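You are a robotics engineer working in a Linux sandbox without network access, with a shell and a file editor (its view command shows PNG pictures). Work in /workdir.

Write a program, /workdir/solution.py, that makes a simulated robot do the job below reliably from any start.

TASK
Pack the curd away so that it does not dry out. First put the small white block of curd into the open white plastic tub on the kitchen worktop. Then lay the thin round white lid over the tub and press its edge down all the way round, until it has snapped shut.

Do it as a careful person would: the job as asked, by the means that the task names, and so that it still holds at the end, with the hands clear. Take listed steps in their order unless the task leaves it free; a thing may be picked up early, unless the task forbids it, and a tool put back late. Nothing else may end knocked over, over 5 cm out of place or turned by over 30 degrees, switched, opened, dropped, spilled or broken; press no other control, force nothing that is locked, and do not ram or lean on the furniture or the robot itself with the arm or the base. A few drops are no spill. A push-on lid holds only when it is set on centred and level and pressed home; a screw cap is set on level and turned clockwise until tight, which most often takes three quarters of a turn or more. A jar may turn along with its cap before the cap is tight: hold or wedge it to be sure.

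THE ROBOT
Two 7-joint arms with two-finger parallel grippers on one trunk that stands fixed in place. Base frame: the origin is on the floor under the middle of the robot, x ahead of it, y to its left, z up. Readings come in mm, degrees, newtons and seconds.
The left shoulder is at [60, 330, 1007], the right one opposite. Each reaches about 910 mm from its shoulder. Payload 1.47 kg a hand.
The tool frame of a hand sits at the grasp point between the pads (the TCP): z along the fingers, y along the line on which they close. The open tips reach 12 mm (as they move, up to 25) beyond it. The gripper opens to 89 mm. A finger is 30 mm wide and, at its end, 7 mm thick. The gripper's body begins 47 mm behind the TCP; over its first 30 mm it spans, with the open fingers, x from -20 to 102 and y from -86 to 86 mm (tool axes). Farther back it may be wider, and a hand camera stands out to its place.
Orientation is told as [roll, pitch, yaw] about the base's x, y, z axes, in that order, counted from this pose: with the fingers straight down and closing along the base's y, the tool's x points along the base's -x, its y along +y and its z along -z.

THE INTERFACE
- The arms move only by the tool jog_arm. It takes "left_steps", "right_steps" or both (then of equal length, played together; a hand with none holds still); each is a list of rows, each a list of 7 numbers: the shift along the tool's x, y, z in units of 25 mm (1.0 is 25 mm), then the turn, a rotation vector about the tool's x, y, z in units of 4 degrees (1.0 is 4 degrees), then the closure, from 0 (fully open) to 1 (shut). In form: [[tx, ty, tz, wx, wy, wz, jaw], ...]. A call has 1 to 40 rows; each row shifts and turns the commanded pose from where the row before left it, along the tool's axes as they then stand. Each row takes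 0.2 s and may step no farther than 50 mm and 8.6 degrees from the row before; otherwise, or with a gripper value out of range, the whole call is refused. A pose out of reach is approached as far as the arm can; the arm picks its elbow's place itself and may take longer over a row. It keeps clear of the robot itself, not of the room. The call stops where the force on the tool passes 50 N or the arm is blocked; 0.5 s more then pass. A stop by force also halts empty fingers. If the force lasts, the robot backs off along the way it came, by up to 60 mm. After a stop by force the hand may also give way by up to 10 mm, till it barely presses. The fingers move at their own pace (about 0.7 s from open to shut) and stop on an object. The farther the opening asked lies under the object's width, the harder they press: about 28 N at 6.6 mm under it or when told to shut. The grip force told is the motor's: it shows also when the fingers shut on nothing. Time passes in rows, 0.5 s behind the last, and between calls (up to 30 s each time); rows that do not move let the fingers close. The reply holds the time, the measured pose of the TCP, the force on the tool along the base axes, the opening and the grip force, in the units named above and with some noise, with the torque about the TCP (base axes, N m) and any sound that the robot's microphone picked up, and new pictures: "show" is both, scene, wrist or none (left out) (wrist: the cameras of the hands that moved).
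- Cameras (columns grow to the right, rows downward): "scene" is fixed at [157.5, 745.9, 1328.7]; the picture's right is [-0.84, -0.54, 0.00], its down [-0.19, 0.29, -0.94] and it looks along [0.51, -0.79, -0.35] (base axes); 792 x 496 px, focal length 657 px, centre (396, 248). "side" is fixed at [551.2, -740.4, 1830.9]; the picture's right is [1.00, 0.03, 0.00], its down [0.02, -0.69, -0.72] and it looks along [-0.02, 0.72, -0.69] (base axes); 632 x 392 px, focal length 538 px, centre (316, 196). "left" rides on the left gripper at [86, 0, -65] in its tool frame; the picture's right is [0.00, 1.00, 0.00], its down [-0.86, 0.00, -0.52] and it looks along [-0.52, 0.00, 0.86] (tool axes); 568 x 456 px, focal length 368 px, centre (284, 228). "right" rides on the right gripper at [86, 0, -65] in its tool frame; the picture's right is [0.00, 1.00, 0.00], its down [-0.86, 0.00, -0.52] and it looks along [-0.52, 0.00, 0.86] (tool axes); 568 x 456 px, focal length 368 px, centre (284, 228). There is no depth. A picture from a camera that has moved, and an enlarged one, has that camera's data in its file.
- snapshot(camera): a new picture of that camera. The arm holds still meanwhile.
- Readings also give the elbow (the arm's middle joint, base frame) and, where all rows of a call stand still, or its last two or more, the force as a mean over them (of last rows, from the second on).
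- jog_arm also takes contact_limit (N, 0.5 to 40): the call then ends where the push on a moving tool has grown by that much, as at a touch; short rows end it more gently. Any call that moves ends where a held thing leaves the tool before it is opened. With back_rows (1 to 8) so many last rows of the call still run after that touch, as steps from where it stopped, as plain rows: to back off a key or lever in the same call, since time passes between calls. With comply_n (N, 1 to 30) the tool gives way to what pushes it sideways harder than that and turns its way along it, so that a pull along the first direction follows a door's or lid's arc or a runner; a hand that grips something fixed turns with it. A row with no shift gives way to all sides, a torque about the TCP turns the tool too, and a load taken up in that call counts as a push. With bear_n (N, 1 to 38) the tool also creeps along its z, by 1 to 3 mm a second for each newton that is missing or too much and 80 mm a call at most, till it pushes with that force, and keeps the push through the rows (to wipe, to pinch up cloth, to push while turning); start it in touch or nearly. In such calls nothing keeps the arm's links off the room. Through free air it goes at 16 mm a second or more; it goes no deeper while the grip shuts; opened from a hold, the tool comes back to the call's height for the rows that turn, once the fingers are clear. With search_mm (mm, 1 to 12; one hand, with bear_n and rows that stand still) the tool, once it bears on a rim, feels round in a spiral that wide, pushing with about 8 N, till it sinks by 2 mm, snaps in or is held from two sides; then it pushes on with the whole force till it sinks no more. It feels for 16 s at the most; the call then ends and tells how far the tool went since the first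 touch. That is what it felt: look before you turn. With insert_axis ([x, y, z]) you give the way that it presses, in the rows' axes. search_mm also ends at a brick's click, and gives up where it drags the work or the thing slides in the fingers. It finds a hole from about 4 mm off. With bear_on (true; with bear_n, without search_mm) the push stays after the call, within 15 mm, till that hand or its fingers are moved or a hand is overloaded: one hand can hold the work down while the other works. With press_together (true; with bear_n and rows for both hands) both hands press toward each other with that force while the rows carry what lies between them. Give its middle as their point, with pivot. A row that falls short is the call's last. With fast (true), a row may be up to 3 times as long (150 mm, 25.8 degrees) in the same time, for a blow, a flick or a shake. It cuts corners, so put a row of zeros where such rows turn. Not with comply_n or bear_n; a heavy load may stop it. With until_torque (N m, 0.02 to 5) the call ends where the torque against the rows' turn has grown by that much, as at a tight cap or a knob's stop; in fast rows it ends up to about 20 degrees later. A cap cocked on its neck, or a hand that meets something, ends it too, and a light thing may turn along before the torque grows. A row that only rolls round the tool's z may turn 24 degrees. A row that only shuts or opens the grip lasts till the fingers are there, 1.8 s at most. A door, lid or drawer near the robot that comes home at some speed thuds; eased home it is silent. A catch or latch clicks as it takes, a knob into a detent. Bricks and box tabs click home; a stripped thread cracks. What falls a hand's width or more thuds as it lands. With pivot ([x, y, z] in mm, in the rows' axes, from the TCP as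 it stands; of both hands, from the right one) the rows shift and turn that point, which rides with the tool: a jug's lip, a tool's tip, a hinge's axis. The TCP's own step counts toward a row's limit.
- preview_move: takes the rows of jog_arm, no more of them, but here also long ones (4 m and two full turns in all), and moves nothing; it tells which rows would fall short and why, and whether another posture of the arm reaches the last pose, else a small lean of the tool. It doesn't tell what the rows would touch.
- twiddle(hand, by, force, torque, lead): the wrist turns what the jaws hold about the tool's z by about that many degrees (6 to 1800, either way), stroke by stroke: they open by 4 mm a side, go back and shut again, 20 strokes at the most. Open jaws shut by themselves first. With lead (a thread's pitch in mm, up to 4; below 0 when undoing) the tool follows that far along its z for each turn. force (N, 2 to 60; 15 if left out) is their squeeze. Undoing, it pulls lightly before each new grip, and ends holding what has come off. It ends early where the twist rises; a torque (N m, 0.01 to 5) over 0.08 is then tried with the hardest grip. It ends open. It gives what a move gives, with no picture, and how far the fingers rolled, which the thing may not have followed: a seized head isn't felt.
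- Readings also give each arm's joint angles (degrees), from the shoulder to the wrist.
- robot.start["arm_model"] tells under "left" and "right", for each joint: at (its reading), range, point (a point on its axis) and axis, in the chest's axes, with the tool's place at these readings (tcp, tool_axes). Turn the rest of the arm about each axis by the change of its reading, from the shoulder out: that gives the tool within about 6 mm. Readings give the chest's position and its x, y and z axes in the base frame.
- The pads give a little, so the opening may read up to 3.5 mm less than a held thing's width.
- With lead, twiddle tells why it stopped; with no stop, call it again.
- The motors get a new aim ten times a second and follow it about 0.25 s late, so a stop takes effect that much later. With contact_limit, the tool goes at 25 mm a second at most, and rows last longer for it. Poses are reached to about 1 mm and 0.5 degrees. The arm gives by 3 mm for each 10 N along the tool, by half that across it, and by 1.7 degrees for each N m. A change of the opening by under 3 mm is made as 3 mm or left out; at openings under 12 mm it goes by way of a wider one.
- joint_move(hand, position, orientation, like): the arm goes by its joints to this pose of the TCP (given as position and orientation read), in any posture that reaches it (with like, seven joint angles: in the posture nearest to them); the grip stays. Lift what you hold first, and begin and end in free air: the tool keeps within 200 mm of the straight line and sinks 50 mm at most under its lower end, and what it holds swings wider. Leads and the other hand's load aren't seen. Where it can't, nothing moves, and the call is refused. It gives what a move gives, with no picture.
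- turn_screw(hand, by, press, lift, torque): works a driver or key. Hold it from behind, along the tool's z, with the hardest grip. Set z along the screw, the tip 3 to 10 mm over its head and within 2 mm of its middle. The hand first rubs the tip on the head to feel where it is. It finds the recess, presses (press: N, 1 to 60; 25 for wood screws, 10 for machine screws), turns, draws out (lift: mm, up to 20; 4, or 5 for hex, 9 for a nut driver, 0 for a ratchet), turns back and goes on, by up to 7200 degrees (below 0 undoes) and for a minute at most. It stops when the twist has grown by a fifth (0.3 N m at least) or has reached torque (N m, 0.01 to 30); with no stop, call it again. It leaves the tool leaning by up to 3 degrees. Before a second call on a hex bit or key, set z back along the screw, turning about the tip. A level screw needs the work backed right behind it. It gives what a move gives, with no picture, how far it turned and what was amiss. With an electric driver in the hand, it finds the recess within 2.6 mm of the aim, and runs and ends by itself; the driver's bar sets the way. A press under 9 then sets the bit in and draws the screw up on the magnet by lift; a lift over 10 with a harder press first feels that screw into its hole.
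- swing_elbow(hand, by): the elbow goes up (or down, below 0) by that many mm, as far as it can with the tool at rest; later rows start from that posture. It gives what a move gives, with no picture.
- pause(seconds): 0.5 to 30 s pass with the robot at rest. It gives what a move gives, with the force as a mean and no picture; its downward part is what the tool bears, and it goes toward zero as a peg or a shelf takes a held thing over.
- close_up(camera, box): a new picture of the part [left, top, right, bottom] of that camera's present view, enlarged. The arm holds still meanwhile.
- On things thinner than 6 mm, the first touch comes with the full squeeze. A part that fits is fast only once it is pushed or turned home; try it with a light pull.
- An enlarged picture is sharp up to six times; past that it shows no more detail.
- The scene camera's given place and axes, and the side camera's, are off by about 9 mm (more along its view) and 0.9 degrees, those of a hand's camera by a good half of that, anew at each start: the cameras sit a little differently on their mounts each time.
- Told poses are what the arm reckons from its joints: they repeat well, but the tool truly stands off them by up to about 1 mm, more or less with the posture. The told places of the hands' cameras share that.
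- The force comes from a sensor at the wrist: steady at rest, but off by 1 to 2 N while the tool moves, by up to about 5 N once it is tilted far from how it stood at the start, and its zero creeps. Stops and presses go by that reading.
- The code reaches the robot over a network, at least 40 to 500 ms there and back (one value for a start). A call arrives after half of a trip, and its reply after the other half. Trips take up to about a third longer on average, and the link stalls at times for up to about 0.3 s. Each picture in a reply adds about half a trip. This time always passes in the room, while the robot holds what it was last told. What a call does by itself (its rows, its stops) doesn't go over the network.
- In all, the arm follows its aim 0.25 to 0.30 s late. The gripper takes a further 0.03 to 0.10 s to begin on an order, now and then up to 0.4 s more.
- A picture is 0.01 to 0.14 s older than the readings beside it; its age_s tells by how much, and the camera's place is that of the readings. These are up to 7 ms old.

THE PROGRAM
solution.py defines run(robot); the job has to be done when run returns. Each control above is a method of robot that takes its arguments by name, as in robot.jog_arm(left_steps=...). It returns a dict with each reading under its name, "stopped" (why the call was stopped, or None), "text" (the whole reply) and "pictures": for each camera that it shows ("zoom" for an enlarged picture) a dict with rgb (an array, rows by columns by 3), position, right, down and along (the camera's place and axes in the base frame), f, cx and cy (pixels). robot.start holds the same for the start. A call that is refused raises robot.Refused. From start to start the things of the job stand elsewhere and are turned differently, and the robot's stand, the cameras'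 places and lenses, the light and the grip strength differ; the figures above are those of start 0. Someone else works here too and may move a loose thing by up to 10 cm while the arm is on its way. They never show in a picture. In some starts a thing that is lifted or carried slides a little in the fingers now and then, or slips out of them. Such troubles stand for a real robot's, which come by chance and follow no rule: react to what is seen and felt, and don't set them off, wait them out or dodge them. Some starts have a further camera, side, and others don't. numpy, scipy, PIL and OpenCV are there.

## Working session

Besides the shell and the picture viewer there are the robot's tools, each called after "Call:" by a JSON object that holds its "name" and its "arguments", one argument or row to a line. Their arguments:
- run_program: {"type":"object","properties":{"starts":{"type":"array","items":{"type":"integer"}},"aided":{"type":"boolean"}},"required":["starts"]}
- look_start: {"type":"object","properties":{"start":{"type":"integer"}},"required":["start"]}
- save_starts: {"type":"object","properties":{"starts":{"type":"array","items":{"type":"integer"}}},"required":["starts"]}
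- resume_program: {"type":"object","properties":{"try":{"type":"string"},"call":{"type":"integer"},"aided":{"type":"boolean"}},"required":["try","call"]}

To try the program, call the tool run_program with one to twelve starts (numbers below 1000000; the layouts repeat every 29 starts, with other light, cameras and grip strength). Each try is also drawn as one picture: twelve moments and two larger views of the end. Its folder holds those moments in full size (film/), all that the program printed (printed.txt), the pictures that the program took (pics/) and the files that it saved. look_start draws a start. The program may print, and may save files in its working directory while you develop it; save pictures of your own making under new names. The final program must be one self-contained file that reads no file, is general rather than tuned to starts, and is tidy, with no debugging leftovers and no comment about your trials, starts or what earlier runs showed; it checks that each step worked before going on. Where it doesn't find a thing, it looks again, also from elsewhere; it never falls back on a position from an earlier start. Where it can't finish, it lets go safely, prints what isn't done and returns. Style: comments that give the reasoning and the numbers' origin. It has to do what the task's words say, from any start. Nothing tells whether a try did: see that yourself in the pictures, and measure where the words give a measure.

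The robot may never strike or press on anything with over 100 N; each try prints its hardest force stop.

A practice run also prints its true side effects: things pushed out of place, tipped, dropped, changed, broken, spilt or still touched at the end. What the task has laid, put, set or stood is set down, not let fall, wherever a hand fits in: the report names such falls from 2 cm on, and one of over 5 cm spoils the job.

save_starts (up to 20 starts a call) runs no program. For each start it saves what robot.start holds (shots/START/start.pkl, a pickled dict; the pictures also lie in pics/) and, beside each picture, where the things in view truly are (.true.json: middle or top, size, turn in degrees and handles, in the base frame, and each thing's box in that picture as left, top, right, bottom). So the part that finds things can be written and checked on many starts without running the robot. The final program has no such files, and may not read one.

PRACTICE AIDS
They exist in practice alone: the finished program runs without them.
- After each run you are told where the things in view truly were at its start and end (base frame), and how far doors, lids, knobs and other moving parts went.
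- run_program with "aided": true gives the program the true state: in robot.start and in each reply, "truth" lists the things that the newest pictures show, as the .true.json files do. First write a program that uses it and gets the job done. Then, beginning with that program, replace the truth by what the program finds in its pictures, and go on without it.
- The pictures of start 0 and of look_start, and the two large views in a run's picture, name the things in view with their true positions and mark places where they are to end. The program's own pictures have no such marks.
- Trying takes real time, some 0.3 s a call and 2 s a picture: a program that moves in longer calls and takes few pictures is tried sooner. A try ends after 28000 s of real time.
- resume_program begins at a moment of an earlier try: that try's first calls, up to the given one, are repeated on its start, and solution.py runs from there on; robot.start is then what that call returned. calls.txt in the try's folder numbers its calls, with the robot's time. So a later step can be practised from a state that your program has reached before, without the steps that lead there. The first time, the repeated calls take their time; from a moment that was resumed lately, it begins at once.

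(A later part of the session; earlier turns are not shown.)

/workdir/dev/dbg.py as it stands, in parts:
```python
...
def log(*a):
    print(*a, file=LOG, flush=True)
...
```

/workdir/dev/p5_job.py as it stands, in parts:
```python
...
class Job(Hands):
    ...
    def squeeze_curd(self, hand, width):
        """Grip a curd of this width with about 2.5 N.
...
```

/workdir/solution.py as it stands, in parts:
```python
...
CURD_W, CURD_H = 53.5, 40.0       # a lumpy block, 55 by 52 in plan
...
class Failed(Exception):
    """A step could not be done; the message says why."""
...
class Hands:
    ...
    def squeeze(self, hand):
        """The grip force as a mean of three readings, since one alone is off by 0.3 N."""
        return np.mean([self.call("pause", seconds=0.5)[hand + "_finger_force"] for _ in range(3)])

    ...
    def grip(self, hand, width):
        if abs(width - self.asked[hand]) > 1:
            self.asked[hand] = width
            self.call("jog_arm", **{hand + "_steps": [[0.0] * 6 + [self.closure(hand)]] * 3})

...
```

```bash
cd /workdir; sed -n 1000,1340p solution.py
```

```text
        place = self.room.tub
        for _ in range(3):
            lid = find_ring(self.look("left", at(place, RIM)), LID_R, LID_SEATED, place, 130)
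            if lid.share < 0.5 or not is_covered(lid.view, lid.centre):
                return None
            if distance(lid.centre, place) < 15:
                break
            place = lid.centre
        for around in (0, -55, 45):    # the white foot does not show against the worktop's white front
            view = self.look("left", at(lid.centre, RIM - 40), 300.0, slant=36, around=around)
            foot = find_ring(view, TUB_FOOT_R, TOP, lid.centre, 60)
            if foot.share > 0.22:
                break
        self.room.tub = foot.centre if foot.share > 0.22 else lid.centre
        return lid.centre

    # ---- the curd

    def space(self, place):
        """How much room the curd would have round it at this place on the worktop."""
        gap = self.room.clearance(np.array([[*place[:2], TOP + CURD_H / 2, CURD_R]]), worktop=False)
        gap = min(gap, place[0] - self.room.edge - 25)
        return gap if self.lid is None else min(gap, distance(place, self.lid) - LID_R - CURD_R)

    def plan_grasp(self, hand, yaw):
        """Opening, posture before the grasp, grasp pose and the two legs of the lift; None if no grasp fits.

        Best is an upright hand square to the curd's faces with room all round; in a corner the
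        hand may lean, stand a little askew or off the middle, and open less. Costs count in mm
        of room: a degree of lean is worth half a millimetre, and more than 15 mm is no gain.
        """
        options = [(0.5 * abs(lean) + abs(sideways) + 0.4 * abs(askew) + 1.5 * abs(aside) - spare,
                    yaw + 90 * quarter + askew, lean, sideways, aside, CURD_W + 0.45 * abs(askew) + 2 * spare)
                   for lean, sideways, quarter, askew, aside, spare in itertools.product(
                       range(-48, 49, 8), (0, -10, 10), range(4), range(-36, 37, 12), (0, -10, 10), (14, 9))]
        out = max(30 * bearing(np.arange(0, 360, 30.0)), key=lambda shift: self.space(self.curd + shift[:2]))
        best, shut = None, hand_balls(44)
        for cost, heading, lean, sideways, aside, opening in sorted(options):
            if best is not None and cost - 15 > best[0]:
                break
            axes, opening = downward(heading, lean, sideways), min(opening, OPEN)
            grasp = (at(self.curd, TOP + CURD_H / 2) + aside * bearing(heading)
                     - axes[:, 2] * (tip_reach(46) + CURD_H / 2 - OVERLAP))
            balls = placed(shut, grasp, axes)
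            short = max(TOP + 4 - (balls[:, 2] - balls[:, 3]).min(), 0) / -axes[2, 2]    # to stay off the worktop
            grasp -= short * axes[:, 2]
            shape = hand_balls(opening)
            gap = self.room.clearance(placed(shape, grasp, axes), worktop=False)
            if short > 6 or gap < 3 or best is not None and cost - min(gap, 15) > best[0]:
                continue
            before = self.posture(hand, grasp - 70 * axes[:, 2], axes, 4.0, shape)
            gap = -1 if before is None else self.sweep(hand, before, [grasp], shape, worktop=False)
            start = None if gap < 3 else self.arms[hand].solve(grasp, axes, before)
            if start is None:
                continue
            shape = np.vstack([shut, self.holding_curd(grasp, axes)])
            for free, back in itertools.product((0, 1), (0, 50)):    # out of a corner first, if need be, then up
                lift = [grasp + free * out + 15 * UP, grasp + free * out + [-back, 0, CARRY - TOP]]
                least = min(gap, self.sweep(hand, start, lift, shape, worktop=False))
                # Well in from the worktop's edge, a curd that slips does not fall to the floor.
                risk = 0.1 * max(self.room.edge + 70 - lift[1][0], 0)
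                total = cost - min(least, 15) + free + back / 50 + risk + self.strain(hand, start)
                if least > 3 and (best is None or total < best[0]):
                    best = total, opening, before, grasp, axes, lift
        return None if best is None else best[1:]

    def holding_curd(self, position, axes):
        """The curd as balls in the frame of a tool that has this pose."""
        centre = axes.T @ (at(self.curd, TOP + CURD_H / 2) - position)
        across = np.cross(axes.T @ UP, [0, 1, 0])
        return np.array([[*(centre + a * across + [0, b, 0]), CURD_H / 2] for a in (-8, 8) for b in (-8, 8)])

    def strain(self, hand, joints):
        """A cost for postures near a joint's end or at full stretch, where the arm would swing its elbow about."""
        arm = self.arms[hand]
        spare = min((joints - arm.low).min(), (arm.high - joints).min())
        return 0.5 * max(20 - spare, 0) + 0.3 * max(45 - joints[3], 0)

    def choose_grasp(self, yaw):
        """The hand and its plan: the left, or the right where only that one fits. None if neither does."""
        plans = ((hand, self.plan_grasp(hand, yaw)) for hand in SIDE)
        return next((pair for pair in plans if pair[1] is not None), None)

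    def slide_tub(self, by):
        """Draw the open tub along with the shut left fingers against the inside of its wall."""
        heading = np.degrees(np.arctan2(by[1], by[0]))
        ahead = bearing(heading)
        spot = at(self.room.tub, RIM - 25) + 25 * ahead
        pull = at(by, 0) + 28 * ahead    # at the most: a finger's flat meets the wall 53 mm from the axis
        joints, axes = self.upright("left", spot, 0.0, heading + np.array([90, 270, 45, 135, 225, 315]),
                                    [55 * UP, 0 * UP, pull, pull + 55 * UP])
        inside = spot - fingertip(axes, 0.0)
        balls = placed(hand_balls(0.0), inside - at(self.room.tub, 0), axes)
        slack = next(free for free in itertools.count() if wall_gap(balls + np.r_[free * ahead, 0]) < 0)
        self.park("right")
        self.grip("left", 0.0)
        self.transfer("left", joints)
        if not self.line("left", inside, axes, step=4.0, contact_limit=2.0):
            self.shift("left", at(by, 0) + slack * ahead, step=4.0, contact_limit=5.0)
            self.shift("left", -10 * ahead)
        self.shift("left", 60 * UP)

    def berths(self):
        """Other places for the tub: its home, then ever farther from there, toward the robot or sideways."""
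        places = [self.home] + [self.home + length * bearing(angle)[:2] for length in (20, 35, 60, 90)
                                for angle in (180, 150, 210, 120, 240, 90, 270)]
        return [place for place in places if distance(place, self.room.tub) > 12]

    def move_tub(self, places, fits):
        """Slide the open tub to the first of these places that is free and where `fits()`. False if none is."""
        room, tub = self.room, self.room.tub
        things = [(place, r) for place, r in ((self.curd, CURD_R), (self.lid, LID_R)) if place is not None]
        front = min(room.edge + 45, self.home[0] - 10)    # most of its foot stays on the worktop

        def space(place):
            return min(room.clearance(np.array([[*place, RIM - 30, TUB_R]]), tub=False, worktop=False),
                       place[0] - front, *(distance(place, p) - r - TUB_FOOT_R for p, r in things))

        places = [place for place in places if min(map(space, np.linspace(tub, place, 10))) > min(space(tub) - 2, 8)]
        for place in places[:40]:
            room.tub = place - 5 * (place - tub) / max(distance(place, tub), 5)    # it may fall a little short
            good = fits()
            room.tub = tub
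            if good:
                with contextlib.suppress(OutOfReach):
                    self.slide_tub(place - tub)
                    return True
        return False

    def plan_drag(self):
        """Hand, posture, axes and spot for a drag, or None.

        Shut, leaning fingers need less room than a grasp. They go as far over the curd as they can:
        behind its far edge they rake it along, while on its top they draw it by friction alone.
        """
        for beyond, sideways, hand in itertools.product((40, 25, 10), (0, -12, 12), SIDE):
            spot = at(self.curd + [beyond, 0], TOP + CURD_H + 2 - beyond / 4)    # its edges are rounded
            with contextlib.suppress(OutOfReach):
                return hand, *self.upright(hand, spot, 0.0, (180, 165, 0, 15, 345, 150, 30, 45),
                                           [DRAG + 30 * UP, 14 * UP, 0 * UP, DRAG], turn([sideways, -24, 0])), spot
        return None

    def make_way(self, yaw):
        """Where no grasp fits: slide the tub aside by as little as makes room, or drag the curd out of its nook."""
        rounds = [self.room.tub + length * bearing(np.arange(0, 360, 20.0))[:, :2] for length in (45, 90, 135)]
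        places = [place for ring in rounds for place in sorted(ring, key=lambda p: -distance(p, self.curd))[:8]]
        if self.move_tub(places, lambda: self.choose_grasp(yaw) is not None):
            return
        plan = self.plan_drag()
        if plan is not None:
            hand, joints, axes, spot = plan
            self.park(OTHER[hand])
            self.grip(hand, 0.0)
            self.transfer(hand, joints)
            self.touch_down(hand, spot - fingertip(axes, 0.0), axes)
            self.shift(hand, DRAG, step=4.0, contact_limit=4.0)
            self.move(hand, spot - fingertip(axes, 0.0) + DRAG + 30 * UP, axes)
        elif not self.move_tub(places, lambda: self.plan_drag() is not None):
            raise Failed("the curd lies where no hand fits")

    def squeeze_curd(self, hand, width):
        """Grip a curd of this width with about 2.5 N.

        It weighs 1.3 N and is held from 1.5 N on. It dents from 7 N on, which the jaws reach when
        they bounce on a grip of 4 N, or step on while in touch: so each try starts from clear of it.
        """
        asked = width - 6.5    # 3 mm for the outline's lumps, then 2 mm for each newton; rather too light at first
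        while asked > min(width, CURD_W) - 16:    # a curd taken askew turns square to the fingers and gets narrower
            self.grip(hand, width + 8)
            self.grip(hand, asked)
            force = self.squeeze(hand)
            if force > 1.8:
                return
            asked -= 1.5 * (2.5 - force)
        raise Failed("the fingers closed on nothing")

    def take_curd(self, hand, plan, yaw, outline):
        opening, before, grasp, axes, lift = plan
        self.park(OTHER[hand])
        self.grip(hand, opening)
        self.transfer(hand, before)
        self.move(hand, grasp - 48 * axes[:, 2], axes)
        self.confirm("curd", self.curd, curd_is_at(self.picture(hand), self.curd, yaw))    # from just above it
        if self.line(hand, grasp, axes, step=3.0, contact_limit=3.0):
            raise Failed("the fingers met something beside the curd")
        # To a hand that leans sideways, the curd is wider than its outline.
        self.squeeze_curd(hand, np.ptp(outline @ axes[:2, 1]) + abs(axes[2, 1]) * CURD_H / 2)
        self.load[hand], self.taken_at[hand] = self.holding_curd(*self.pose(hand)), (grasp, axes, lift)
        self.move(hand, lift[0], step=5.0)
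        self.move(hand, lift[1], step=15.0)

    def plan_drop(self, hand):
        """Posture over the tub and pose inside it, for the least fall with the curd about level; or None.

        The hand is wider than the tub: it is lowered until it is 2 mm from the wall with its jaws opened.
        """
        now = self.pose(hand)[1]
        held_yaw = np.degrees(np.arctan2(-now[0, 1], now[1, 1]))
        held_lean = np.degrees(np.arcsin(now[:, 2] @ bearing(held_yaw)))
        curd = self.load[hand]
        shape = np.vstack([hand_balls(self.width(hand) + 9), curd])
        options = []
        for lean, aside in itertools.product(range(-32, 33, 4), (-16, -8, 0, 8, 16)):
            axes = downward(0, lean)
            balls = placed(curd, 0, axes)
            position = at([aside, 0] - balls[:, :2].mean(0), RIM + 60)
            while wall_gap(placed(shape, position - UP, axes)) > 2 and position[2] > TOP + 40:
                position -= UP
            fall = position[2] + (balls[:, 2] - balls[:, 3]).min() - TUB_FLOOR
            for change in range(-180, 180, 20):
                cost = fall + 0.3 * abs(lean - held_lean) + 0.02 * abs(change) + 0.05 * abs(aside)
                options.append((cost, fall, held_yaw + change, lean, position))
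        best = None
        for cost, fall, yaw, lean, position in sorted(options, key=lambda option: option[0]):
            if best is not None and cost > best[0] or fall > 75:
                continue
            axes, inside = downward(yaw, lean), at(self.room.tub, 0) + turn(UP * yaw) @ position
            over = self.posture(hand, inside + (CARRY - TUB_FLOOR - fall) * UP, axes, 8.0, shape)
            if over is not None and self.sweep(hand, over, [inside], shape, tub=False) > 6:
                cost += self.strain(hand, over)
                if best is None or cost < best[0]:
                    best = cost, over, inside, axes
        return None if best is None else best[1:]

    def lower_curd(self, hand):
        self.check_held(hand)
        plan = self.plan_drop(hand)
        if plan is None:    # the leaning fingers of an empty hand reach farther, and can fetch the tub
            self.put_back(hand)
            self.move_tub(self.berths(), lambda: True)
            raise Failed("the tub stood where the hand with the curd does not fit")
        over, inside, axes = plan
        above = self.arms[hand].forward(over)[0]
        if self.sweep(hand, self.joints(hand), [above, inside], axes=axes, tub=False) > 6:
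            self.move(hand, above, axes, step=15.0)    # slowly: a curd that slips should not be flung at the tub
        else:
            self.transfer(hand, over)
        self.check_held(hand)
        height = above[2]
        # Look for the rim once with the curd just above it, and again before letting go.
        for z, step in ((height - 22, 10.0), (inside[2] + 35, 5.0)):
            if self.line(hand, at(inside, z), axes, step, contact_limit=3.0):
                raise Failed("the curd met something or slipped on its way into the tub")
            ring = find_ring(self.picture(hand), TUB_R, RIM, self.room.tub, 20)
            self.confirm("tub", self.room.tub, ring.share > 0.25 and distance(ring.centre, self.room.tub) < 10)
        self.line(hand, inside, axes, step=4.0, contact_limit=3.0)
        # The hand is too wide to reach the floor: opened step by step, it lets the curd slide down the pads.
        width = self.width(hand)
        for wider in (2.6, 5.8, 9.0):
            self.grip(hand, width + wider)
        self.load[hand] = NOTHING
        self.move(hand, at(inside, height), step=15.0)

    def pack_curd(self):
        """One try at the first step. True once the curd is seen in the tub."""
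        hand = next((hand for hand in SIDE if self.holds(hand)), None)
        ring = self.locate_tub(hand or "left")
        if hand is not None:
            self.lower_curd(hand)
        elif self.taken_at and floor_relief(ring.view, ring.centre) > 0.037:
            self.curd = None
            return True
        else:
            yaw, outline = self.locate_curd("left")
            choice = self.choose_grasp(yaw)
            if choice is None:
                self.make_way(yaw)
            else:
                self.take_curd(*choice, yaw, outline)
                self.lower_curd(choice[0])
        return False

    # ---- the lid

    def upright(self, hand, spot, width, yaws, way, tilt=np.eye(3), twist=0.0):
        """Posture and axes that put the fingertips on `spot`, with the most room along `way` (shifts from there).

        The first `yaws` are preferred. Narrow fingers lean a little, so that they touch with one known
        edge; open ones may stand flat.
        """
        best = None
        shape = np.vstack([placed(hand_balls(width), 0, turn(UP * angle)) for angle in {-twist, 0.0, twist}])
        leans = (0,) * (width == OPEN) + (8, -8, 16, -16, 24, -24, 32, -32, 40, -40)
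        for lean, (rank, yaw) in itertools.product(leans, enumerate(yaws)):
            if best is not None and 0.5 * (abs(lean) + rank) - 20 > best[0]:
                continue
            axes = tilt @ downward(yaw, lean)
            position = spot - fingertip(axes, width)
            joints = self.posture(hand, position + way[0], axes, 4.0, shape)
            if joints is None:
                continue
            gap = self.sweep(hand, joints, [position + shift for shift in way[1:]], shape,
                             worktop=spot[2] > TOP + 20, tub=spot[2] < RIM - 30)
            cost = 0.5 * (abs(lean) + rank) - min(gap, 20) + self.strain(hand, joints)
            if gap > 3 and (best is None or cost < best[0]):
                best = cost, joints, axes
        if best is None:
            raise OutOfReach(f"the {hand} hand does not fit at {np.round(spot[:2])}")
        return best[1:]

    def draw_lid_to_edge(self):
        """Slide the lid under two fingertips until about 40 mm of it stand over the worktop's edge.

        True if it lies upside down, as it may after a fall: its plate is then felt 6 mm lower.
        """
        room, upturned = self.room, None
        for _ in range(6):
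            view = self.locate_lid("right").view
            edge = find_edge(view, room.edge, 25.0, self.lid[1] + np.r_[-150:-80:2.0, 80:150:2.0])
            edge = room.edge if edge is None or abs(edge - room.edge) > 8 else edge
            there = 12 < self.lid[0] - edge < 40 and distance(self.lid, room.tub) > LID_R + TUB_R + 20
            if there and upturned is not None:
                return upturned
            # Aimed 26 mm inside the edge, since the fingers slip a little on the lid; clear of the tub.
            goal = np.array([edge + 26, self.lid[1]])
            while distance(goal, room.tub) < LID_R + TUB_R + 35:
                goal[1] -= 5
            least = min(distance(self.lid, room.tub) - 2, LID_R + TUB_R + 5)
            for swerve in (0, 15, 30, 45, 60, 75, 90):
                pull = turn(UP * swerve) @ at(goal - self.lid, 0)
                if min(distance(self.lid + part * pull[:2], room.tub) for part in np.linspace(0, 1, 12)) > least:
                    break
            spot = np.array([max(self.lid[0], edge + 26), self.lid[1], TOP + LID_H])    # press only over the worktop
            joints, axes = self.upright("right", spot, 40.0, range(0, 360, 30), [50 * UP, 0 * UP, pull, pull + 50 * UP])
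            self.grip("right", 40.0)
            self.transfer("right", joints)
            touch = spot - fingertip(axes, 40.0)
            met, position = self.touch_down("right", touch, axes), self.pose("right")[0]
            upturned = None
            if met and position[2] < touch[2] + 4:    # else the fingers are not on the lid
                upturned = bool(position[2] < touch[2] - 3)
                if not there:
                    self.rub("right", position + pull, axes, 5.0, step=5.0)    # the pads grip better than the worktop
            self.shift("right", 55 * UP)
        raise Failed("the lid does not come to the worktop's edge")

    def plan_pinch(self, upturned):
        """Posture before the pinch, its pose and the way up from there; the hand is rolled over for an upturned lid."""
        arm, best = self.arms["right"], None
        shape, carrying = hand_balls(35.0), np.vstack([hand_balls(LID_H), lid_balls(PINCHED)])
        for heading in sorted(range(-40, 41, 5), key=abs):
```

```bash
cd /workdir; sed -n 1340,1660p solution.py
```

```text
        for heading in sorted(range(-40, 41, 5), key=abs):
            axes = level(heading) @ turn(UP * 180 * upturned)
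            pinch = at(self.lid, TOP + LID_H / 2) - axes @ PINCHED
            joints = self.posture("right", pinch - 50 * axes[:, 2], axes, 5.0, shape)
            if joints is None:
                continue
            below = shape[shape[:, :3] @ axes[2] < 0]    # the lower finger passes under the lid, before the edge
            gap = min(self.sweep("right", joints, [pinch], shape, worktop=False),
                      self.room.clearance(placed(below, pinch, axes)))
            start = arm.solve(pinch + 22 * UP, axes, joints) if gap > 3 else None
            if start is None:
                continue
            # It comes in over the worktop before it rises, so that it lands there if it slips.
            for (low, high), right in itertools.product(((50, 120), (50, 85), (25, 50), (0, 0)), (0, 50)):
                cost = 0.2 * abs(heading) - min(gap, 15) + self.strain("right", joints) - 0.1 * high + 0.02 * right
                if best is not None and cost > best[0]:
                    continue
                lift = [pinch + shift for shift in ([0, 0, 22], [low, -right / 2, 22], [high, -right, CARRY - TOP])]
                top = arm.solve(lift[-1], axes, start) if self.sweep("right", start, lift[1:], carrying) > 5 else None
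                if top is None or upturned and min(self.gap("right", q, carrying) for q in arm.roll(top)) <= 20:
                    continue
                best = cost, joints, pinch, axes, lift
        if best is None:
            raise Failed("the lid lies where no pinch fits")
        return best[1:]

    def pinch_lid(self, upturned):
        """Take the overhanging part between level fingers, lift it and turn it right side up."""
        joints, pinch, axes, lift = self.plan_pinch(upturned)
        self.grip("right", 35.0)
        self.transfer("right", joints)
        if self.line("right", pinch, axes, step=5.0, contact_limit=5.0):
            raise Failed("the fingers met something before the lid")
        self.move("right", pinch, axes, within=1.2)
        self.grip("right", 0.0)
        if not 5 < self.width("right") < 14:
            raise Failed("the lid is not between the fingers")
        self.load["right"], self.taken_at["right"] = lid_balls(PINCHED), (pinch, axes, lift)
        for position, step in zip(lift, (6.0, 15.0, 15.0)):
            self.move("right", position, axes, step)
        if upturned:
            arm = self.arms["right"]
            for joints in arm.roll(self.joints("right"))[6::6]:
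                self.move("right", lift[-1], arm.forward(joints)[1])
            self.taken_at["right"] = pinch, self.pose("right")[1], lift

    def watch_lid(self):
        """The held lid's middle in the tool frame, from the left camera, which also checks that the tub stayed."""
        self.check_held("right")
        position, axes = self.pose("right")
        view = self.picture("left")
        middle = position + axes @ PINCHED - 3 * UP    # it sags
        lid = find_ring(view, LID_R, middle[2] + LID_H / 2, middle, 50)
        tub = find_ring(view, TUB_R, RIM, self.room.tub, 120, beyond=25)
        if lid.share < 0.5:
            raise Failed("the lid is not to be seen in the fingers")
        # A tub that was moved would show its rim beside the lid, and the more of it the farther off it is.
        off = distance(tub.centre, lid.centre)
        self.confirm("tub", self.room.tub, off < 20 or tub.share < 0.38 + off / 500)
        return axes.T @ (at(lid.centre, middle[2] + 3) - position)

    def lay_lid(self):
        """Hook the lid's far edge over the rim, let go and draw the fingers out."""
        hand = "right"
        heading = self.plan_laying(self.joints(hand))
        axes, ahead = level(heading), bearing(heading)
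        beyond = at(self.room.tub, 0) + OVERSHOOT * ahead
        self.move(hand, at(beyond, CARRY + LID_H / 2) - axes @ PINCHED, axes, step=15.0)
        held = self.watch_lid()
        axes = level(heading, DIP)
        laid = at(beyond - axes @ held, LAID)
        self.move(hand, laid + 12 * UP, axes, step=6.0, within=1.5)
        self.move(hand, laid, axes, step=3.0, within=1.5)
        self.watch_lid()
        # Drawn back against the rim, the far skirt centres the light tub under the lid.
        self.move(hand, laid - (OVERSHOOT + 3) * ahead, axes, step=2.0)
        self.grip(hand, 15.0)
        self.load[hand] = NOTHING
        if held[2] < PINCHED[2] - 3:    # it has slid deeper, so a thicker part of the lower finger is over the rim
            self.shift(hand, 3.5 * UP)
        self.shift(hand, -40 * ahead, step=10.0)
        self.shift(hand, -25 * ahead + 30 * UP)

    def plan_laying(self, start):
        """The heading from which the level hand, coming from this posture, best reaches the tub."""
        arm, shape = self.arms["right"], np.vstack([hand_balls(LID_H), lid_balls(PINCHED)])
        best, now = None, arm.forward(start)[1]
        for heading in range(-40, 61, 10):
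            axes = level(heading)
            over = at(self.room.tub, CARRY + LID_H / 2) + OVERSHOOT * axes[:, 2] - axes @ PINCHED
            way = [over, at(over, LAID), at(over, LAID) - 70 * axes[:, 2]]
            gap = self.sweep("right", start, way, shape, axes, tub=False)
            joints = arm.solve(over, axes, start) if gap > 5 else None
            if joints is not None:
                cost = 0.1 * np.linalg.norm(turn_between(now, axes)) - min(gap, 25) + self.strain("right", joints)
                if best is None or cost < best[0]:
                    best = cost, heading
        if best is None:
            raise OutOfReach("the tub stands where the lid cannot be brought")
        return best[1]

    def lid_fits(self):
        """True if the tub stands where the lid can be laid, felt all over and twisted."""
        room = self.room
        top = at(room.tub, LID_SEATED)
        try:
            start = self.arms["right"].postures(np.array([room.edge - 50, -150, CARRY]), level(0))[0]
            heading = self.plan_laying(start)
            self.upright("left", top, OPEN, heading + SEESAW, [70 * UP, -8 * UP], twist=TWIST + 4)
            for spot in top + 48 * bearing(np.arange(0, 360, 90.0)):
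                self.upright("left", spot, 20.0, self.azimuth("left", spot) + ANY_WAY, [70 * UP, -8 * UP])
        except OutOfReach:
            return False
        return True

    def place_tub(self):
        """Slide the open tub back home, or as near to there as leaves room for the lid. True if it was moved."""
        if distance(self.room.tub, self.berth) < ASTRAY and self.lid_fits():
            return False
        moved = self.move_tub(self.berths(), self.lid_fits)
        if moved:
            self.locate_tub()
            self.berth = self.room.tub if distance(self.room.tub, self.home) > 12 else self.home
        return moved

    @contextlib.contextmanager
    def on_lid(self, offset, width, yaws=None, tilt=np.eye(3), twist=0.0, pull=np.zeros(3), aim=False):
        """Stand the left fingertips on the lid, `offset` from the tub's axis, and give its height there.

        Room is kept for the hand to `twist` and `pull` while it is down; afterward it is lifted.
        With `aim`, a last look from just above makes sure of the seated lid's place.
        """
        hand, room = "left", self.room
        spot = at(room.tub, LID_SEATED) + offset
        if yaws is None:
            yaws = self.azimuth(hand, spot) + ANY_WAY
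        joints, axes = self.upright(hand, spot, width, yaws, [70 * UP, -8 * UP, pull], tilt, twist)
        self.grip(hand, width)
        self.transfer(hand, joints)
        if aim:    # each press shifts the light tub by a millimetre or so
            lid = find_ring(self.picture(hand), LID_R, LID_SEATED, room.tub, 20)
            seen = lid.share > 0.4 and distance(lid.centre, room.tub) < 8
            self.confirm("lid", room.tub, seen)
            if seen:
                spot += at(lid.centre - room.tub, 0)
                room.tub = lid.centre
        if not self.touch_down(hand, spot - fingertip(axes, width), axes):
            raise Failed("the fingers did not meet the lid")
        yield self.pose(hand)[0][2] + fingertip(axes, width)[2]
        self.shift(hand, 45 * UP)

    def lid_height(self, offset):
        with self.on_lid(offset, 20.0) as height:
            return height

    def seat_lid(self, lid):
        """One try at making the lid's skirt drop all round the rim. True if it has.

        The skirt has under 1 mm of play and binds at some turns. Until it drops, it hangs outside
        the rim on one side and lies on it, 5 mm higher, on the other. With a fingertip on either side,
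        the lid is drawn toward the middle and twisted to and fro, so lightly that the tub stays behind.
        """
        off = at(lid - self.room.tub, 0)
        balked, self.balked = self.balked, False
        if np.linalg.norm(off) < 4:    # too little for the camera to tell the side: feel for it
            # A touch is good to 1 mm. A cocked lid stands 3 mm higher in the middle, and its sides differ by 3 to 5.
            if not balked and self.lid_height(np.zeros(3)) < LID_SEATED + 1.2:
                return True
            ways = bearing(np.arange(0, 360, 90.0))
            off = -np.array([self.lid_height(48 * way) for way in ways]) @ ways
            if self.snapped or not balked and np.linalg.norm(off) < 1.5:
                return True
            off /= np.linalg.norm(off) + 1e-6
        low, length = np.degrees(np.arctan2(off[1], off[0])), np.linalg.norm(off)
        tilt = turn(2.5 * bearing(low + 90))    # keeps the low side of the skirt 3 mm under the rim
        with self.on_lid(off / 2, OPEN, low + SEESAW, tilt, TWIST, -off):
            axis, (position, axes), force = at(self.room.tub, 0), self.pose("left"), next(self.seating_forces)
            for pull, angle in ((0.0, 0.0), (1.0, TWIST), (3.0, -TWIST), (4.0, 0.0)):
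                spin = turn(UP * angle)
                goal = axis + spin @ (position - axis) - (length + pull) * bearing(low)
                self.rub("left", goal, spin @ axes, force, step=0.7)
        return False

    def draw_tub(self):
        """Slide the covered tub to its berth under both open fingertips; at 5 N, the lid takes it along."""
        pull = at(self.berth - self.room.tub, 0)
        try:
            with self.on_lid(np.zeros(3), OPEN, pull=pull):
                position, axes = self.pose("left")
                self.rub("left", position + pull, axes, 5.0, step=3.0)
        except OutOfReach as failed:    # it can still be shut where it stands
            print(f"The tub stays {distance(self.room.tub, self.home):.0f} mm from where it stood: {failed}.")
            self.berth = self.room.tub

    def press(self, offset, side, force):
        """Press straight down with both open fingertips, `offset` from the middle; gives the lid's height there.

        `side` is counted from the arm's line of reach; where the hand does not fit, it is taken a
        little farther round.
        """
        room = self.room
        for yaw in self.azimuth("left", room.tub) + side + np.array([0, 12, -12, 24, -24, 36, -36]):
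            way = bearing(yaw)
            reach = min(offset, max(room.tub[0] - room.edge - 15, 0) / max(-way[0], 1e-6))    # stay over the worktop
            with contextlib.suppress(OutOfReach), self.on_lid(reach * way, OPEN, (yaw, yaw + 180), aim=True) as height:
                met = self.shift("left", -24 * UP, step=1.0, contact_limit=force)
                if not met and self.state["left_contact_force"][2] < force / 2:
                    raise Failed("the lid gave way under the fingers")
                return height
        raise Failed("the hand does not fit over the lid's edge")

    def press_shut(self):
        """Press across the lid, then two points of its edge at a time, all the way round."""
        for force in (26.0, 34.0):    # it snaps at about 20 N; a push on one side alone would only rock it
            self.press(0.0, 0.0, force)
            if self.snapped:
                break
        else:
            self.balked = True
            raise Failed("the lid does not snap")
        # Fingers 89 mm apart and 40 mm from the middle stand on the lid's edge, over the tub's
        # rim, while their joint push stays within the tub's foot and cannot tip it.
        while self.unpressed:
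            if self.press(40.0, self.unpressed[0], 26.0) > LID_SEATED + 2.5:
                raise Failed("the lid's edge stood up")
            self.unpressed.pop(0)
        # The room for the hands is no longer needed.
        self.berth = self.home + (self.berth - self.home) * 20 / max(distance(self.berth, self.home), 20)

    def close_tub(self):
        """One try at the second step, from whatever state the lid is in. True once it is shut."""
        if self.holds("right"):
            self.draw_lid_aside()
            self.locate_tub()
            if self.pose("right")[1][2, 1] > 0.9 and self.lid_fits():    # the lid is right side up
                self.lay_lid()
            else:
                self.put_back("right")
            return False
        lid = self.lid_on_tub()
        if lid is None:
            self.locate_tub()
            if not self.place_tub():
                upturned = self.draw_lid_to_edge()
                self.locate_tub()
                self.pinch_lid(upturned)
                self.lay_lid()
        elif distance(self.room.tub, self.berth) > ASTRAY and distance(lid, self.room.tub) < 15:
            self.draw_tub()
        elif not self.unpressed:
            return distance(lid, self.room.tub) < 5
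        elif self.snapped or self.seat_lid(lid):
            self.press_shut()
        return False

    def draw_lid_aside(self):
        """Take the held lid out of the camera's view of the tub, toward where it was picked up."""
        position, axes = self.pose("right")
        way = at(self.lid - (position + axes @ PINCHED)[:2], 0) + [60, 0, 0]
        self.move("right", position + way * min(1, 170 / np.linalg.norm(way)), step=15.0)

    # ---- the whole

    def until_done(self, step, tries):
        """Repeat a step, each time from a fresh look, until it says that it is done."""
        trouble = "it did not come right"
        for _ in range(tries):
            try:
                if step():
                    return
            except (Failed, self.robot.Refused) as failed:
                trouble = str(failed)
                print(f"Trying again: {trouble}.")
                for hand in SIDE:
                    with contextlib.suppress(Failed, self.robot.Refused):    # the next try plans from where it is
                        self.back_off(hand)
        raise Failed(trouble)

    def put_back(self, hand):
        """Set what a hand still holds down where it was taken."""
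        position, axes, lift = self.taken_at[hand]
        if self.pose(hand)[0][2] > RIM:
            over = self.posture(hand, lift[-1], axes, 3.0)
            if over is None:
                raise Failed("there is no way back to where it lay")
            self.transfer(hand, over)
        for goal in [*lift[-2::-1], position]:
            if self.line(hand, goal, axes, step=3.0, contact_limit=3.0):
                break
        self.grip(hand, self.width(hand) + 20)
        self.load[hand] = NOTHING
        self.shift(hand, -70 * axes[:, 2])

    def stand_clear(self):
        """Both hands empty and back where they began."""
        for hand in sorted(SIDE, key=self.holds, reverse=True):
            try:
                if self.holds(hand):
                    self.put_back(hand)
                self.transfer(hand, self.arms[hand].zero)
            except (Failed, self.robot.Refused) as failed:
                print(f"The {hand} hand stays where it is: {failed}.")


def run(robot):
    job = Job(robot)
    # Each step with its number of tries. Untroubled, the curd takes two and the lid three or four;
    # the rest leaves room for things that are moved, slip or bind.
    steps = [("find the things", job.survey, 3),
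             ("put the curd into the tub", job.pack_curd, 12),
             ("lay the lid on and press it shut", job.close_tub, 22)]
    try:
        while steps:
            job.until_done(*steps[0][1:])
            steps.pop(0)
        print("The curd is in the tub; the lid has snapped shut and is pressed down all the way round.")
    except Exception as trouble:    # whatever went wrong, the hands have to let go and stand clear
        print(f"Not done: {'; '.join(name for name, _, _ in steps)}. The last trouble: {trouble}.")
    job.stand_clear()
```

```bash
cd /workdir/dev; grep -n "def squeeze_curd" -A22 p5_job.py; cat b.sh final.sh
```

```text
290:    def squeeze_curd(self, hand, width):
291-        """Grip a curd of this width with about 2.5 N.
292-
293-        It weighs 1.3 N and is held from 1.5 N on. It dents from 7 N on, which the jaws reach when
294-        they bounce on a grip of 4 N, or step on while in touch: so each try starts from clear of it.
295-        """
296-        asked = width - 6.5    # 3 mm for the outline's lumps, then 2 mm for each newton; rather too light at first
297-        while asked > min(width, CURD_W) - 16:    # a curd taken askew turns square to the fingers and gets narrower
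298-            self.grip(hand, width + 8)
299-            self.grip(hand, asked)
300-            force = self.squeeze(hand)
301-            log('squeeze', width, asked, force)
302-            if force > 1.8:
303-                return
304-            asked -= 1.5 * (2.5 - force)
305-        raise Failed("the fingers closed on nothing")
306-
307-    def take_curd(self, hand, plan, yaw, outline):
308-        opening, before, grasp, axes, lift = plan
309-        self.park(OTHER[hand])
310-        self.grip(hand, opening)
311-        self.transfer(hand, before)
312-        self.move(hand, grasp - 48 * axes[:, 2], axes)
#!/bin/bash
cd /workdir/dev; ./mk.sh p1_base.py p2_robot.py p3_vision.py p4_find.py p5_job.py dbg.py "$@"
#!/bin/bash
# the final program: no logging
cd /workdir/dev; cat p1_base.py p2_robot.py p3_vision.py p4_find.py p5_job.py | grep -vE '^\s*log\(' > ../solution.py; python3 -m py_compile ../solution.py && echo built; grep -nE '\blog\(|TRUTH|truth' ../solution.py | grep -v np.log
```

```bash
cd /workdir/dev; cp p5_job.py old/p5_job_c.py; python3 - <<'E'
p='p5_job.py'
s=open(p).read()
old=s[s.index('    def squeeze_curd'):s.index('    def take_curd')]
new='''    def squeeze_curd(self, hand, width):
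        """Grip a curd of this width with 2 to 3 N.

        It weighs 1.3 N and is held from 1.5 N on. It dents from 7 N on, which the jaws reach when
        they bounce on a grip of 4 N, or step on while in touch: so each try starts from clear of it.
        """
        least = 2.3 if self.taken_at else 1.8    # a curd that has to be taken again gets the firmer grip
        asked = width - 6.5    # 3 mm for the outline's lumps, then 2 mm for each newton; rather too light at first
        while asked > min(width, CURD_W) - 16:    # a curd taken askew turns square to the fingers and gets narrower
            self.grip(hand, width + 8)
            self.grip(hand, asked)
            force = self.squeeze(hand)
            log('squeeze', width, asked, force)
            if force > least:
                return
            asked -= 1.5 * (least + 0.7 - force)
        raise Failed("the fingers closed on nothing")

'''
open(p,'w').write(s.replace(old,new))
E
./b.sh; wc -l ../solution.py
```

```text
1702 ../solution.py
```

Call:
{"name": "run_program", "arguments": {
  "starts": [3062,3053,3060,3063,3071,3045]
}}

```text
start 3062: the program ran to its end; ended at 380 s after 206 calls; force stops 0; side effects: none; picture: runs/091_start3062/film.png
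truly, at the start (base frame, mm): curd block middle [719.0, 370.0, 850.0], turned -168.0 degrees; cheese tub top [676.0, 33.0, 834.0], turned 80.0 degrees; cream tub middle [676.0, 33.0, 891.0], turned 80.0 degrees; honey jar lid middle [610.0, 557.0, 936.0], turned -120.0 degrees; cream tub cap middle [630.0, -150.0, 835.0], turned 180.0 degrees; honey jar middle [610.0, 557.0, 883.0], turned -120.0 degrees
truly, at the end (base frame, mm): curd block middle [675.0, 21.0, 854.0], turned 167.0 degrees; cheese tub top [677.0, 26.0, 834.0], turned 77.0 degrees; cream tub middle [677.0, 26.0, 891.0], turned 77.0 degrees; honey jar lid middle [610.0, 557.0, 936.0], turned -120.0 degrees; cream tub cap middle [677.0, 26.0, 951.0], turned -169.0 degrees; honey jar middle [610.0, 557.0, 883.0], turned -120.0 degrees
truly, parts that move: far kitchen drawer slides from 0 (shut) to 343 (open) mm: 0 at the start, 0 to 0 on the way, 0 at the end; stereo tuning knob turns from 0 (shut) to 270 (open) degrees: 0 at the start, 0 to 0 on the way, 0 at the end; stereo volume knob turns from 0 (shut) to 240 (open) degrees: 0 at the start, 0 to 0 on the way, 0 at the end; far cassette flap turns from 0 (shut) to 38 (open) degrees: -0 at the start, -0 to -0 on the way, -0 at the end; stereo power knob turns from 0 (shut) to 70 (open) degrees: 0 at the start, 0 to 0 on the way, 0 at the end; near cassette flap turns from 0 (shut) to 38 (open) degrees: -0 at the start, -0 to -0 on the way, -0 at the end; middle kitchen drawer slides from 0 (shut) to 343 (open) mm: 0 at the start, 0 to 0 on the way, 0 at the end; near kitchen drawer slides from 0 (shut) to 343 (open) mm: 0 at the start, 0 to 0 on the way, 0 at the end
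The curd is in the tub; the lid has snapped shut and is pressed down all the way round.

start 3053: the program ran to its end; ended at 300 s after 161 calls; force stops 0; side effects: none; picture: runs/091_start3053/film.png
truly, at the start (base frame, mm): curd block middle [677.0, 315.0, 850.0], turned 38.0 degrees; cheese tub top [661.0, 103.0, 834.0], turned -2.0 degrees; cream tub middle [661.0, 103.0, 891.0], turned -2.0 degrees; honey jar lid middle [610.0, 521.0, 936.0], turned -120.0 degrees
truly, at the end (base frame, mm): curd block middle [653.0, 113.0, 854.0], turned 40.0 degrees; cream tub middle [660.0, 101.0, 891.0], turned -3.0 degrees; honey jar lid middle [610.0, 521.0, 936.0], turned -120.0 degrees
truly, parts that move: far kitchen drawer slides from 0 (shut) to 343 (open) mm: 0 at the start, 0 to 0 on the way, 0 at the end; stereo tuning knob turns from 0 (shut) to 270 (open) degrees: 0 at the start, 0 to 0 on the way, 0 at the end; stereo volume knob turns from 0 (shut) to 240 (open) degrees: 0 at the start, 0 to 0 on the way, 0 at the end; far cassette flap turns from 0 (shut) to 38 (open) degrees: -0 at the start, -0 to -0 on the way, -0 at the end; stereo power knob turns from 0 (shut) to 70 (open) degrees: 0 at the start, 0 to 0 on the way, 0 at the end; near cassette flap turns from 0 (shut) to 38 (open) degrees: -0 at the start, -0 to -0 on the way, -0 at the end; middle kitchen drawer slides from 0 (shut) to 343 (open) mm: 0 at the start, 0 to 0 on the way, 0 at the end; near kitchen drawer slides from 0 (shut) to 343 (open) mm: 0 at the start, 0 to 0 on the way, 0 at the end
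The curd is in the tub; the lid has snapped shut and is pressed down all the way round.

start 3060: the program ran to its end; ended at 457 s after 218 calls; force stops 0; side effects: none; picture: runs/091_start3060/film.png
truly, at the start (base frame, mm): curd block middle [791.0, 89.0, 850.0], turned -37.0 degrees; cream tub middle [633.0, 80.0, 891.0], turned -30.0 degrees
truly, at the end (base frame, mm): curd block middle [639.0, 55.0, 854.0], turned -46.0 degrees; cream tub middle [634.0, 78.0, 891.0], turned -29.0 degrees; cream tub cap middle [634.0, 78.0, 951.0], turned 36.0 degrees
truly, parts that move: far kitchen drawer slides from 0 (shut) to 343 (open) mm: 0 at the start, 0 to 0 on the way, 0 at the end; stereo tuning knob turns from 0 (shut) to 270 (open) degrees: 0 at the start, 0 to 0 on the way, 0 at the end; stereo volume knob turns from 0 (shut) to 240 (open) degrees: 0 at the start, 0 to 0 on the way, 0 at the end; far cassette flap turns from 0 (shut) to 38 (open) degrees: -0 at the start, -0 to -0 on the way, -0 at the end; stereo power knob turns from 0 (shut) to 70 (open) degrees: 0 at the start, 0 to 0 on the way, 0 at the end; near cassette flap turns from 0 (shut) to 38 (open) degrees: -0 at the start, -0 to -0 on the way, -0 at the end; middle kitchen drawer slides from 0 (shut) to 343 (open) mm: 0 at the start, 0 to 0 on the way, 0 at the end
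Trying again: what the right hand held slipped out.
The curd is in the tub; the lid has snapped shut and is pressed down all the way round.

start 3063: the program ran to its end; ended at 386 s after 204 calls; force stops 0; side effects: none; picture: runs/091_start3063/film.png
truly, at the start (base frame, mm): curd block middle [740.0, 283.0, 850.0], turned -176.0 degrees; cream tub middle [611.0, 156.0, 891.0], turned -73.0 degrees
truly, at the end (base frame, mm): curd block middle [616.0, 155.0, 854.0], turned -172.0 degrees; cream tub middle [607.0, 155.0, 891.0], turned -66.0 degrees; cream tub cap middle [607.0, 155.0, 952.0], turned -171.0 degrees
truly, parts that move: far kitchen drawer slides from 0 (shut) to 343 (open) mm: 0 at the start, 0 to 0 on the way, 0 at the end; stereo tuning knob turns from 0 (shut) to 270 (open) degrees: 0 at the start, 0 to 0 on the way, 0 at the end; stereo volume knob turns from 0 (shut) to 240 (open) degrees: 0 at the start, 0 to 0 on the way, 0 at the end; far cassette flap turns from 0 (shut) to 38 (open) degrees: -0 at the start, -0 to -0 on the way, -0 at the end; stereo power knob turns from 0 (shut) to 70 (open) degrees: 0 at the start, 0 to 0 on the way, 0 at the end; near cassette flap turns from 0 (shut) to 38 (open) degrees: -0 at the start, -0 to -0 on the way, -0 at the end; middle kitchen drawer slides from 0 (shut) to 343 (open) mm: 0 at the start, 0 to 0 on the way, 0 at the end; near kitchen drawer slides from 0 (shut) to 343 (open) mm: 0 at the start, 0 to 0 on the way, 0 at the end
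The curd is in the tub; the lid has snapped shut and is pressed down all the way round.

start 3071: the program ran to its end; ended at 293 s after 159 calls; force stops 0; side effects: none; picture: runs/091_start3071/film.png
truly, at the start (base frame, mm): curd block middle [628.0, 374.0, 850.0], turned 35.0 degrees; cream tub middle [641.0, 146.0, 891.0], turned 152.0 degrees
truly, at the end (base frame, mm): curd block middle [647.0, 140.0, 854.0], turned 38.0 degrees; cream tub middle [645.0, 142.0, 891.0], turned 154.0 degrees; cream tub cap middle [644.0, 142.0, 952.0], turned 179.0 degrees
truly, parts that move: far kitchen drawer slides from 0 (shut) to 343 (open) mm: 0 at the start, 0 to 0 on the way, 0 at the end; stereo tuning knob turns from 0 (shut) to 270 (open) degrees: 0 at the start, 0 to 0 on the way, 0 at the end; stereo volume knob turns from 0 (shut) to 240 (open) degrees: 0 at the start, 0 to 0 on the way, 0 at the end; far cassette flap turns from 0 (shut) to 38 (open) degrees: -0 at the start, -0 to -0 on the way, -0 at the end; stereo power knob turns from 0 (shut) to 70 (open) degrees: 0 at the start, 0 to 0 on the way, 0 at the end; near cassette flap turns from 0 (shut) to 38 (open) degrees: -0 at the start, -0 to -0 on the way, -0 at the end; middle kitchen drawer slides from 0 (shut) to 343 (open) mm: 0 at the start, 0 to 0 on the way, 0 at the end; near kitchen drawer slides from 0 (shut) to 343 (open) mm: 0 at the start, 0 to 0 on the way, 0 at the end
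The curd is in the tub; the lid has snapped shut and is pressed down all the way round.

start 3045: the program ran to its end; ended at 385 s after 181 calls; force stops 0; side effects: none; picture: runs/091_start3045/film.png
truly, at the start (base frame, mm): curd block middle [677.0, 315.0, 850.0], turned -87.0 degrees; cream tub middle [632.0, 72.0, 891.0], turned -109.0 degrees; honey jar lid middle [610.0, 595.0, 936.0], turned -120.0 degrees; honey jar middle [610.0, 595.0, 883.0], turned -120.0 degrees
truly, at the end (base frame, mm): curd block middle [620.0, 69.0, 854.0], turned -110.0 degrees; cream tub middle [635.0, 67.0, 891.0], turned -110.0 degrees; honey jar lid middle [610.0, 595.0, 936.0], turned -120.0 degrees; honey jar middle [610.0, 595.0, 883.0], turned -120.0 degrees; cream tub cap middle [635.0, 67.0, 951.0], turned 179.0 degrees
truly, parts that move: far kitchen drawer slides from 0 (shut) to 343 (open) mm: 0 at the start, 0 to 0 on the way, 0 at the end; stereo tuning knob turns from 0 (shut) to 270 (open) degrees: 0 at the start, 0 to 0 on the way, 0 at the end; stereo volume knob turns from 0 (shut) to 240 (open) degrees: 0 at the start, 0 to 0 on the way, 0 at the end; far cassette flap turns from 0 (shut) to 38 (open) degrees: -0 at the start, -0 to -0 on the way, -0 at the end; stereo power knob turns from 0 (shut) to 70 (open) degrees: 0 at the start, 0 to 0 on the way, 0 at the end; near cassette flap turns from 0 (shut) to 38 (open) degrees: -0 at the start, -0 to -0 on the way, -0 at the end; middle kitchen drawer slides from 0 (shut) to 343 (open) mm: 0 at the start, 0 to 0 on the way, 0 at the end
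Trying again: the curd is no longer where it was.
The curd is in the tub; the lid has snapped shut and is pressed down all the way round.
```

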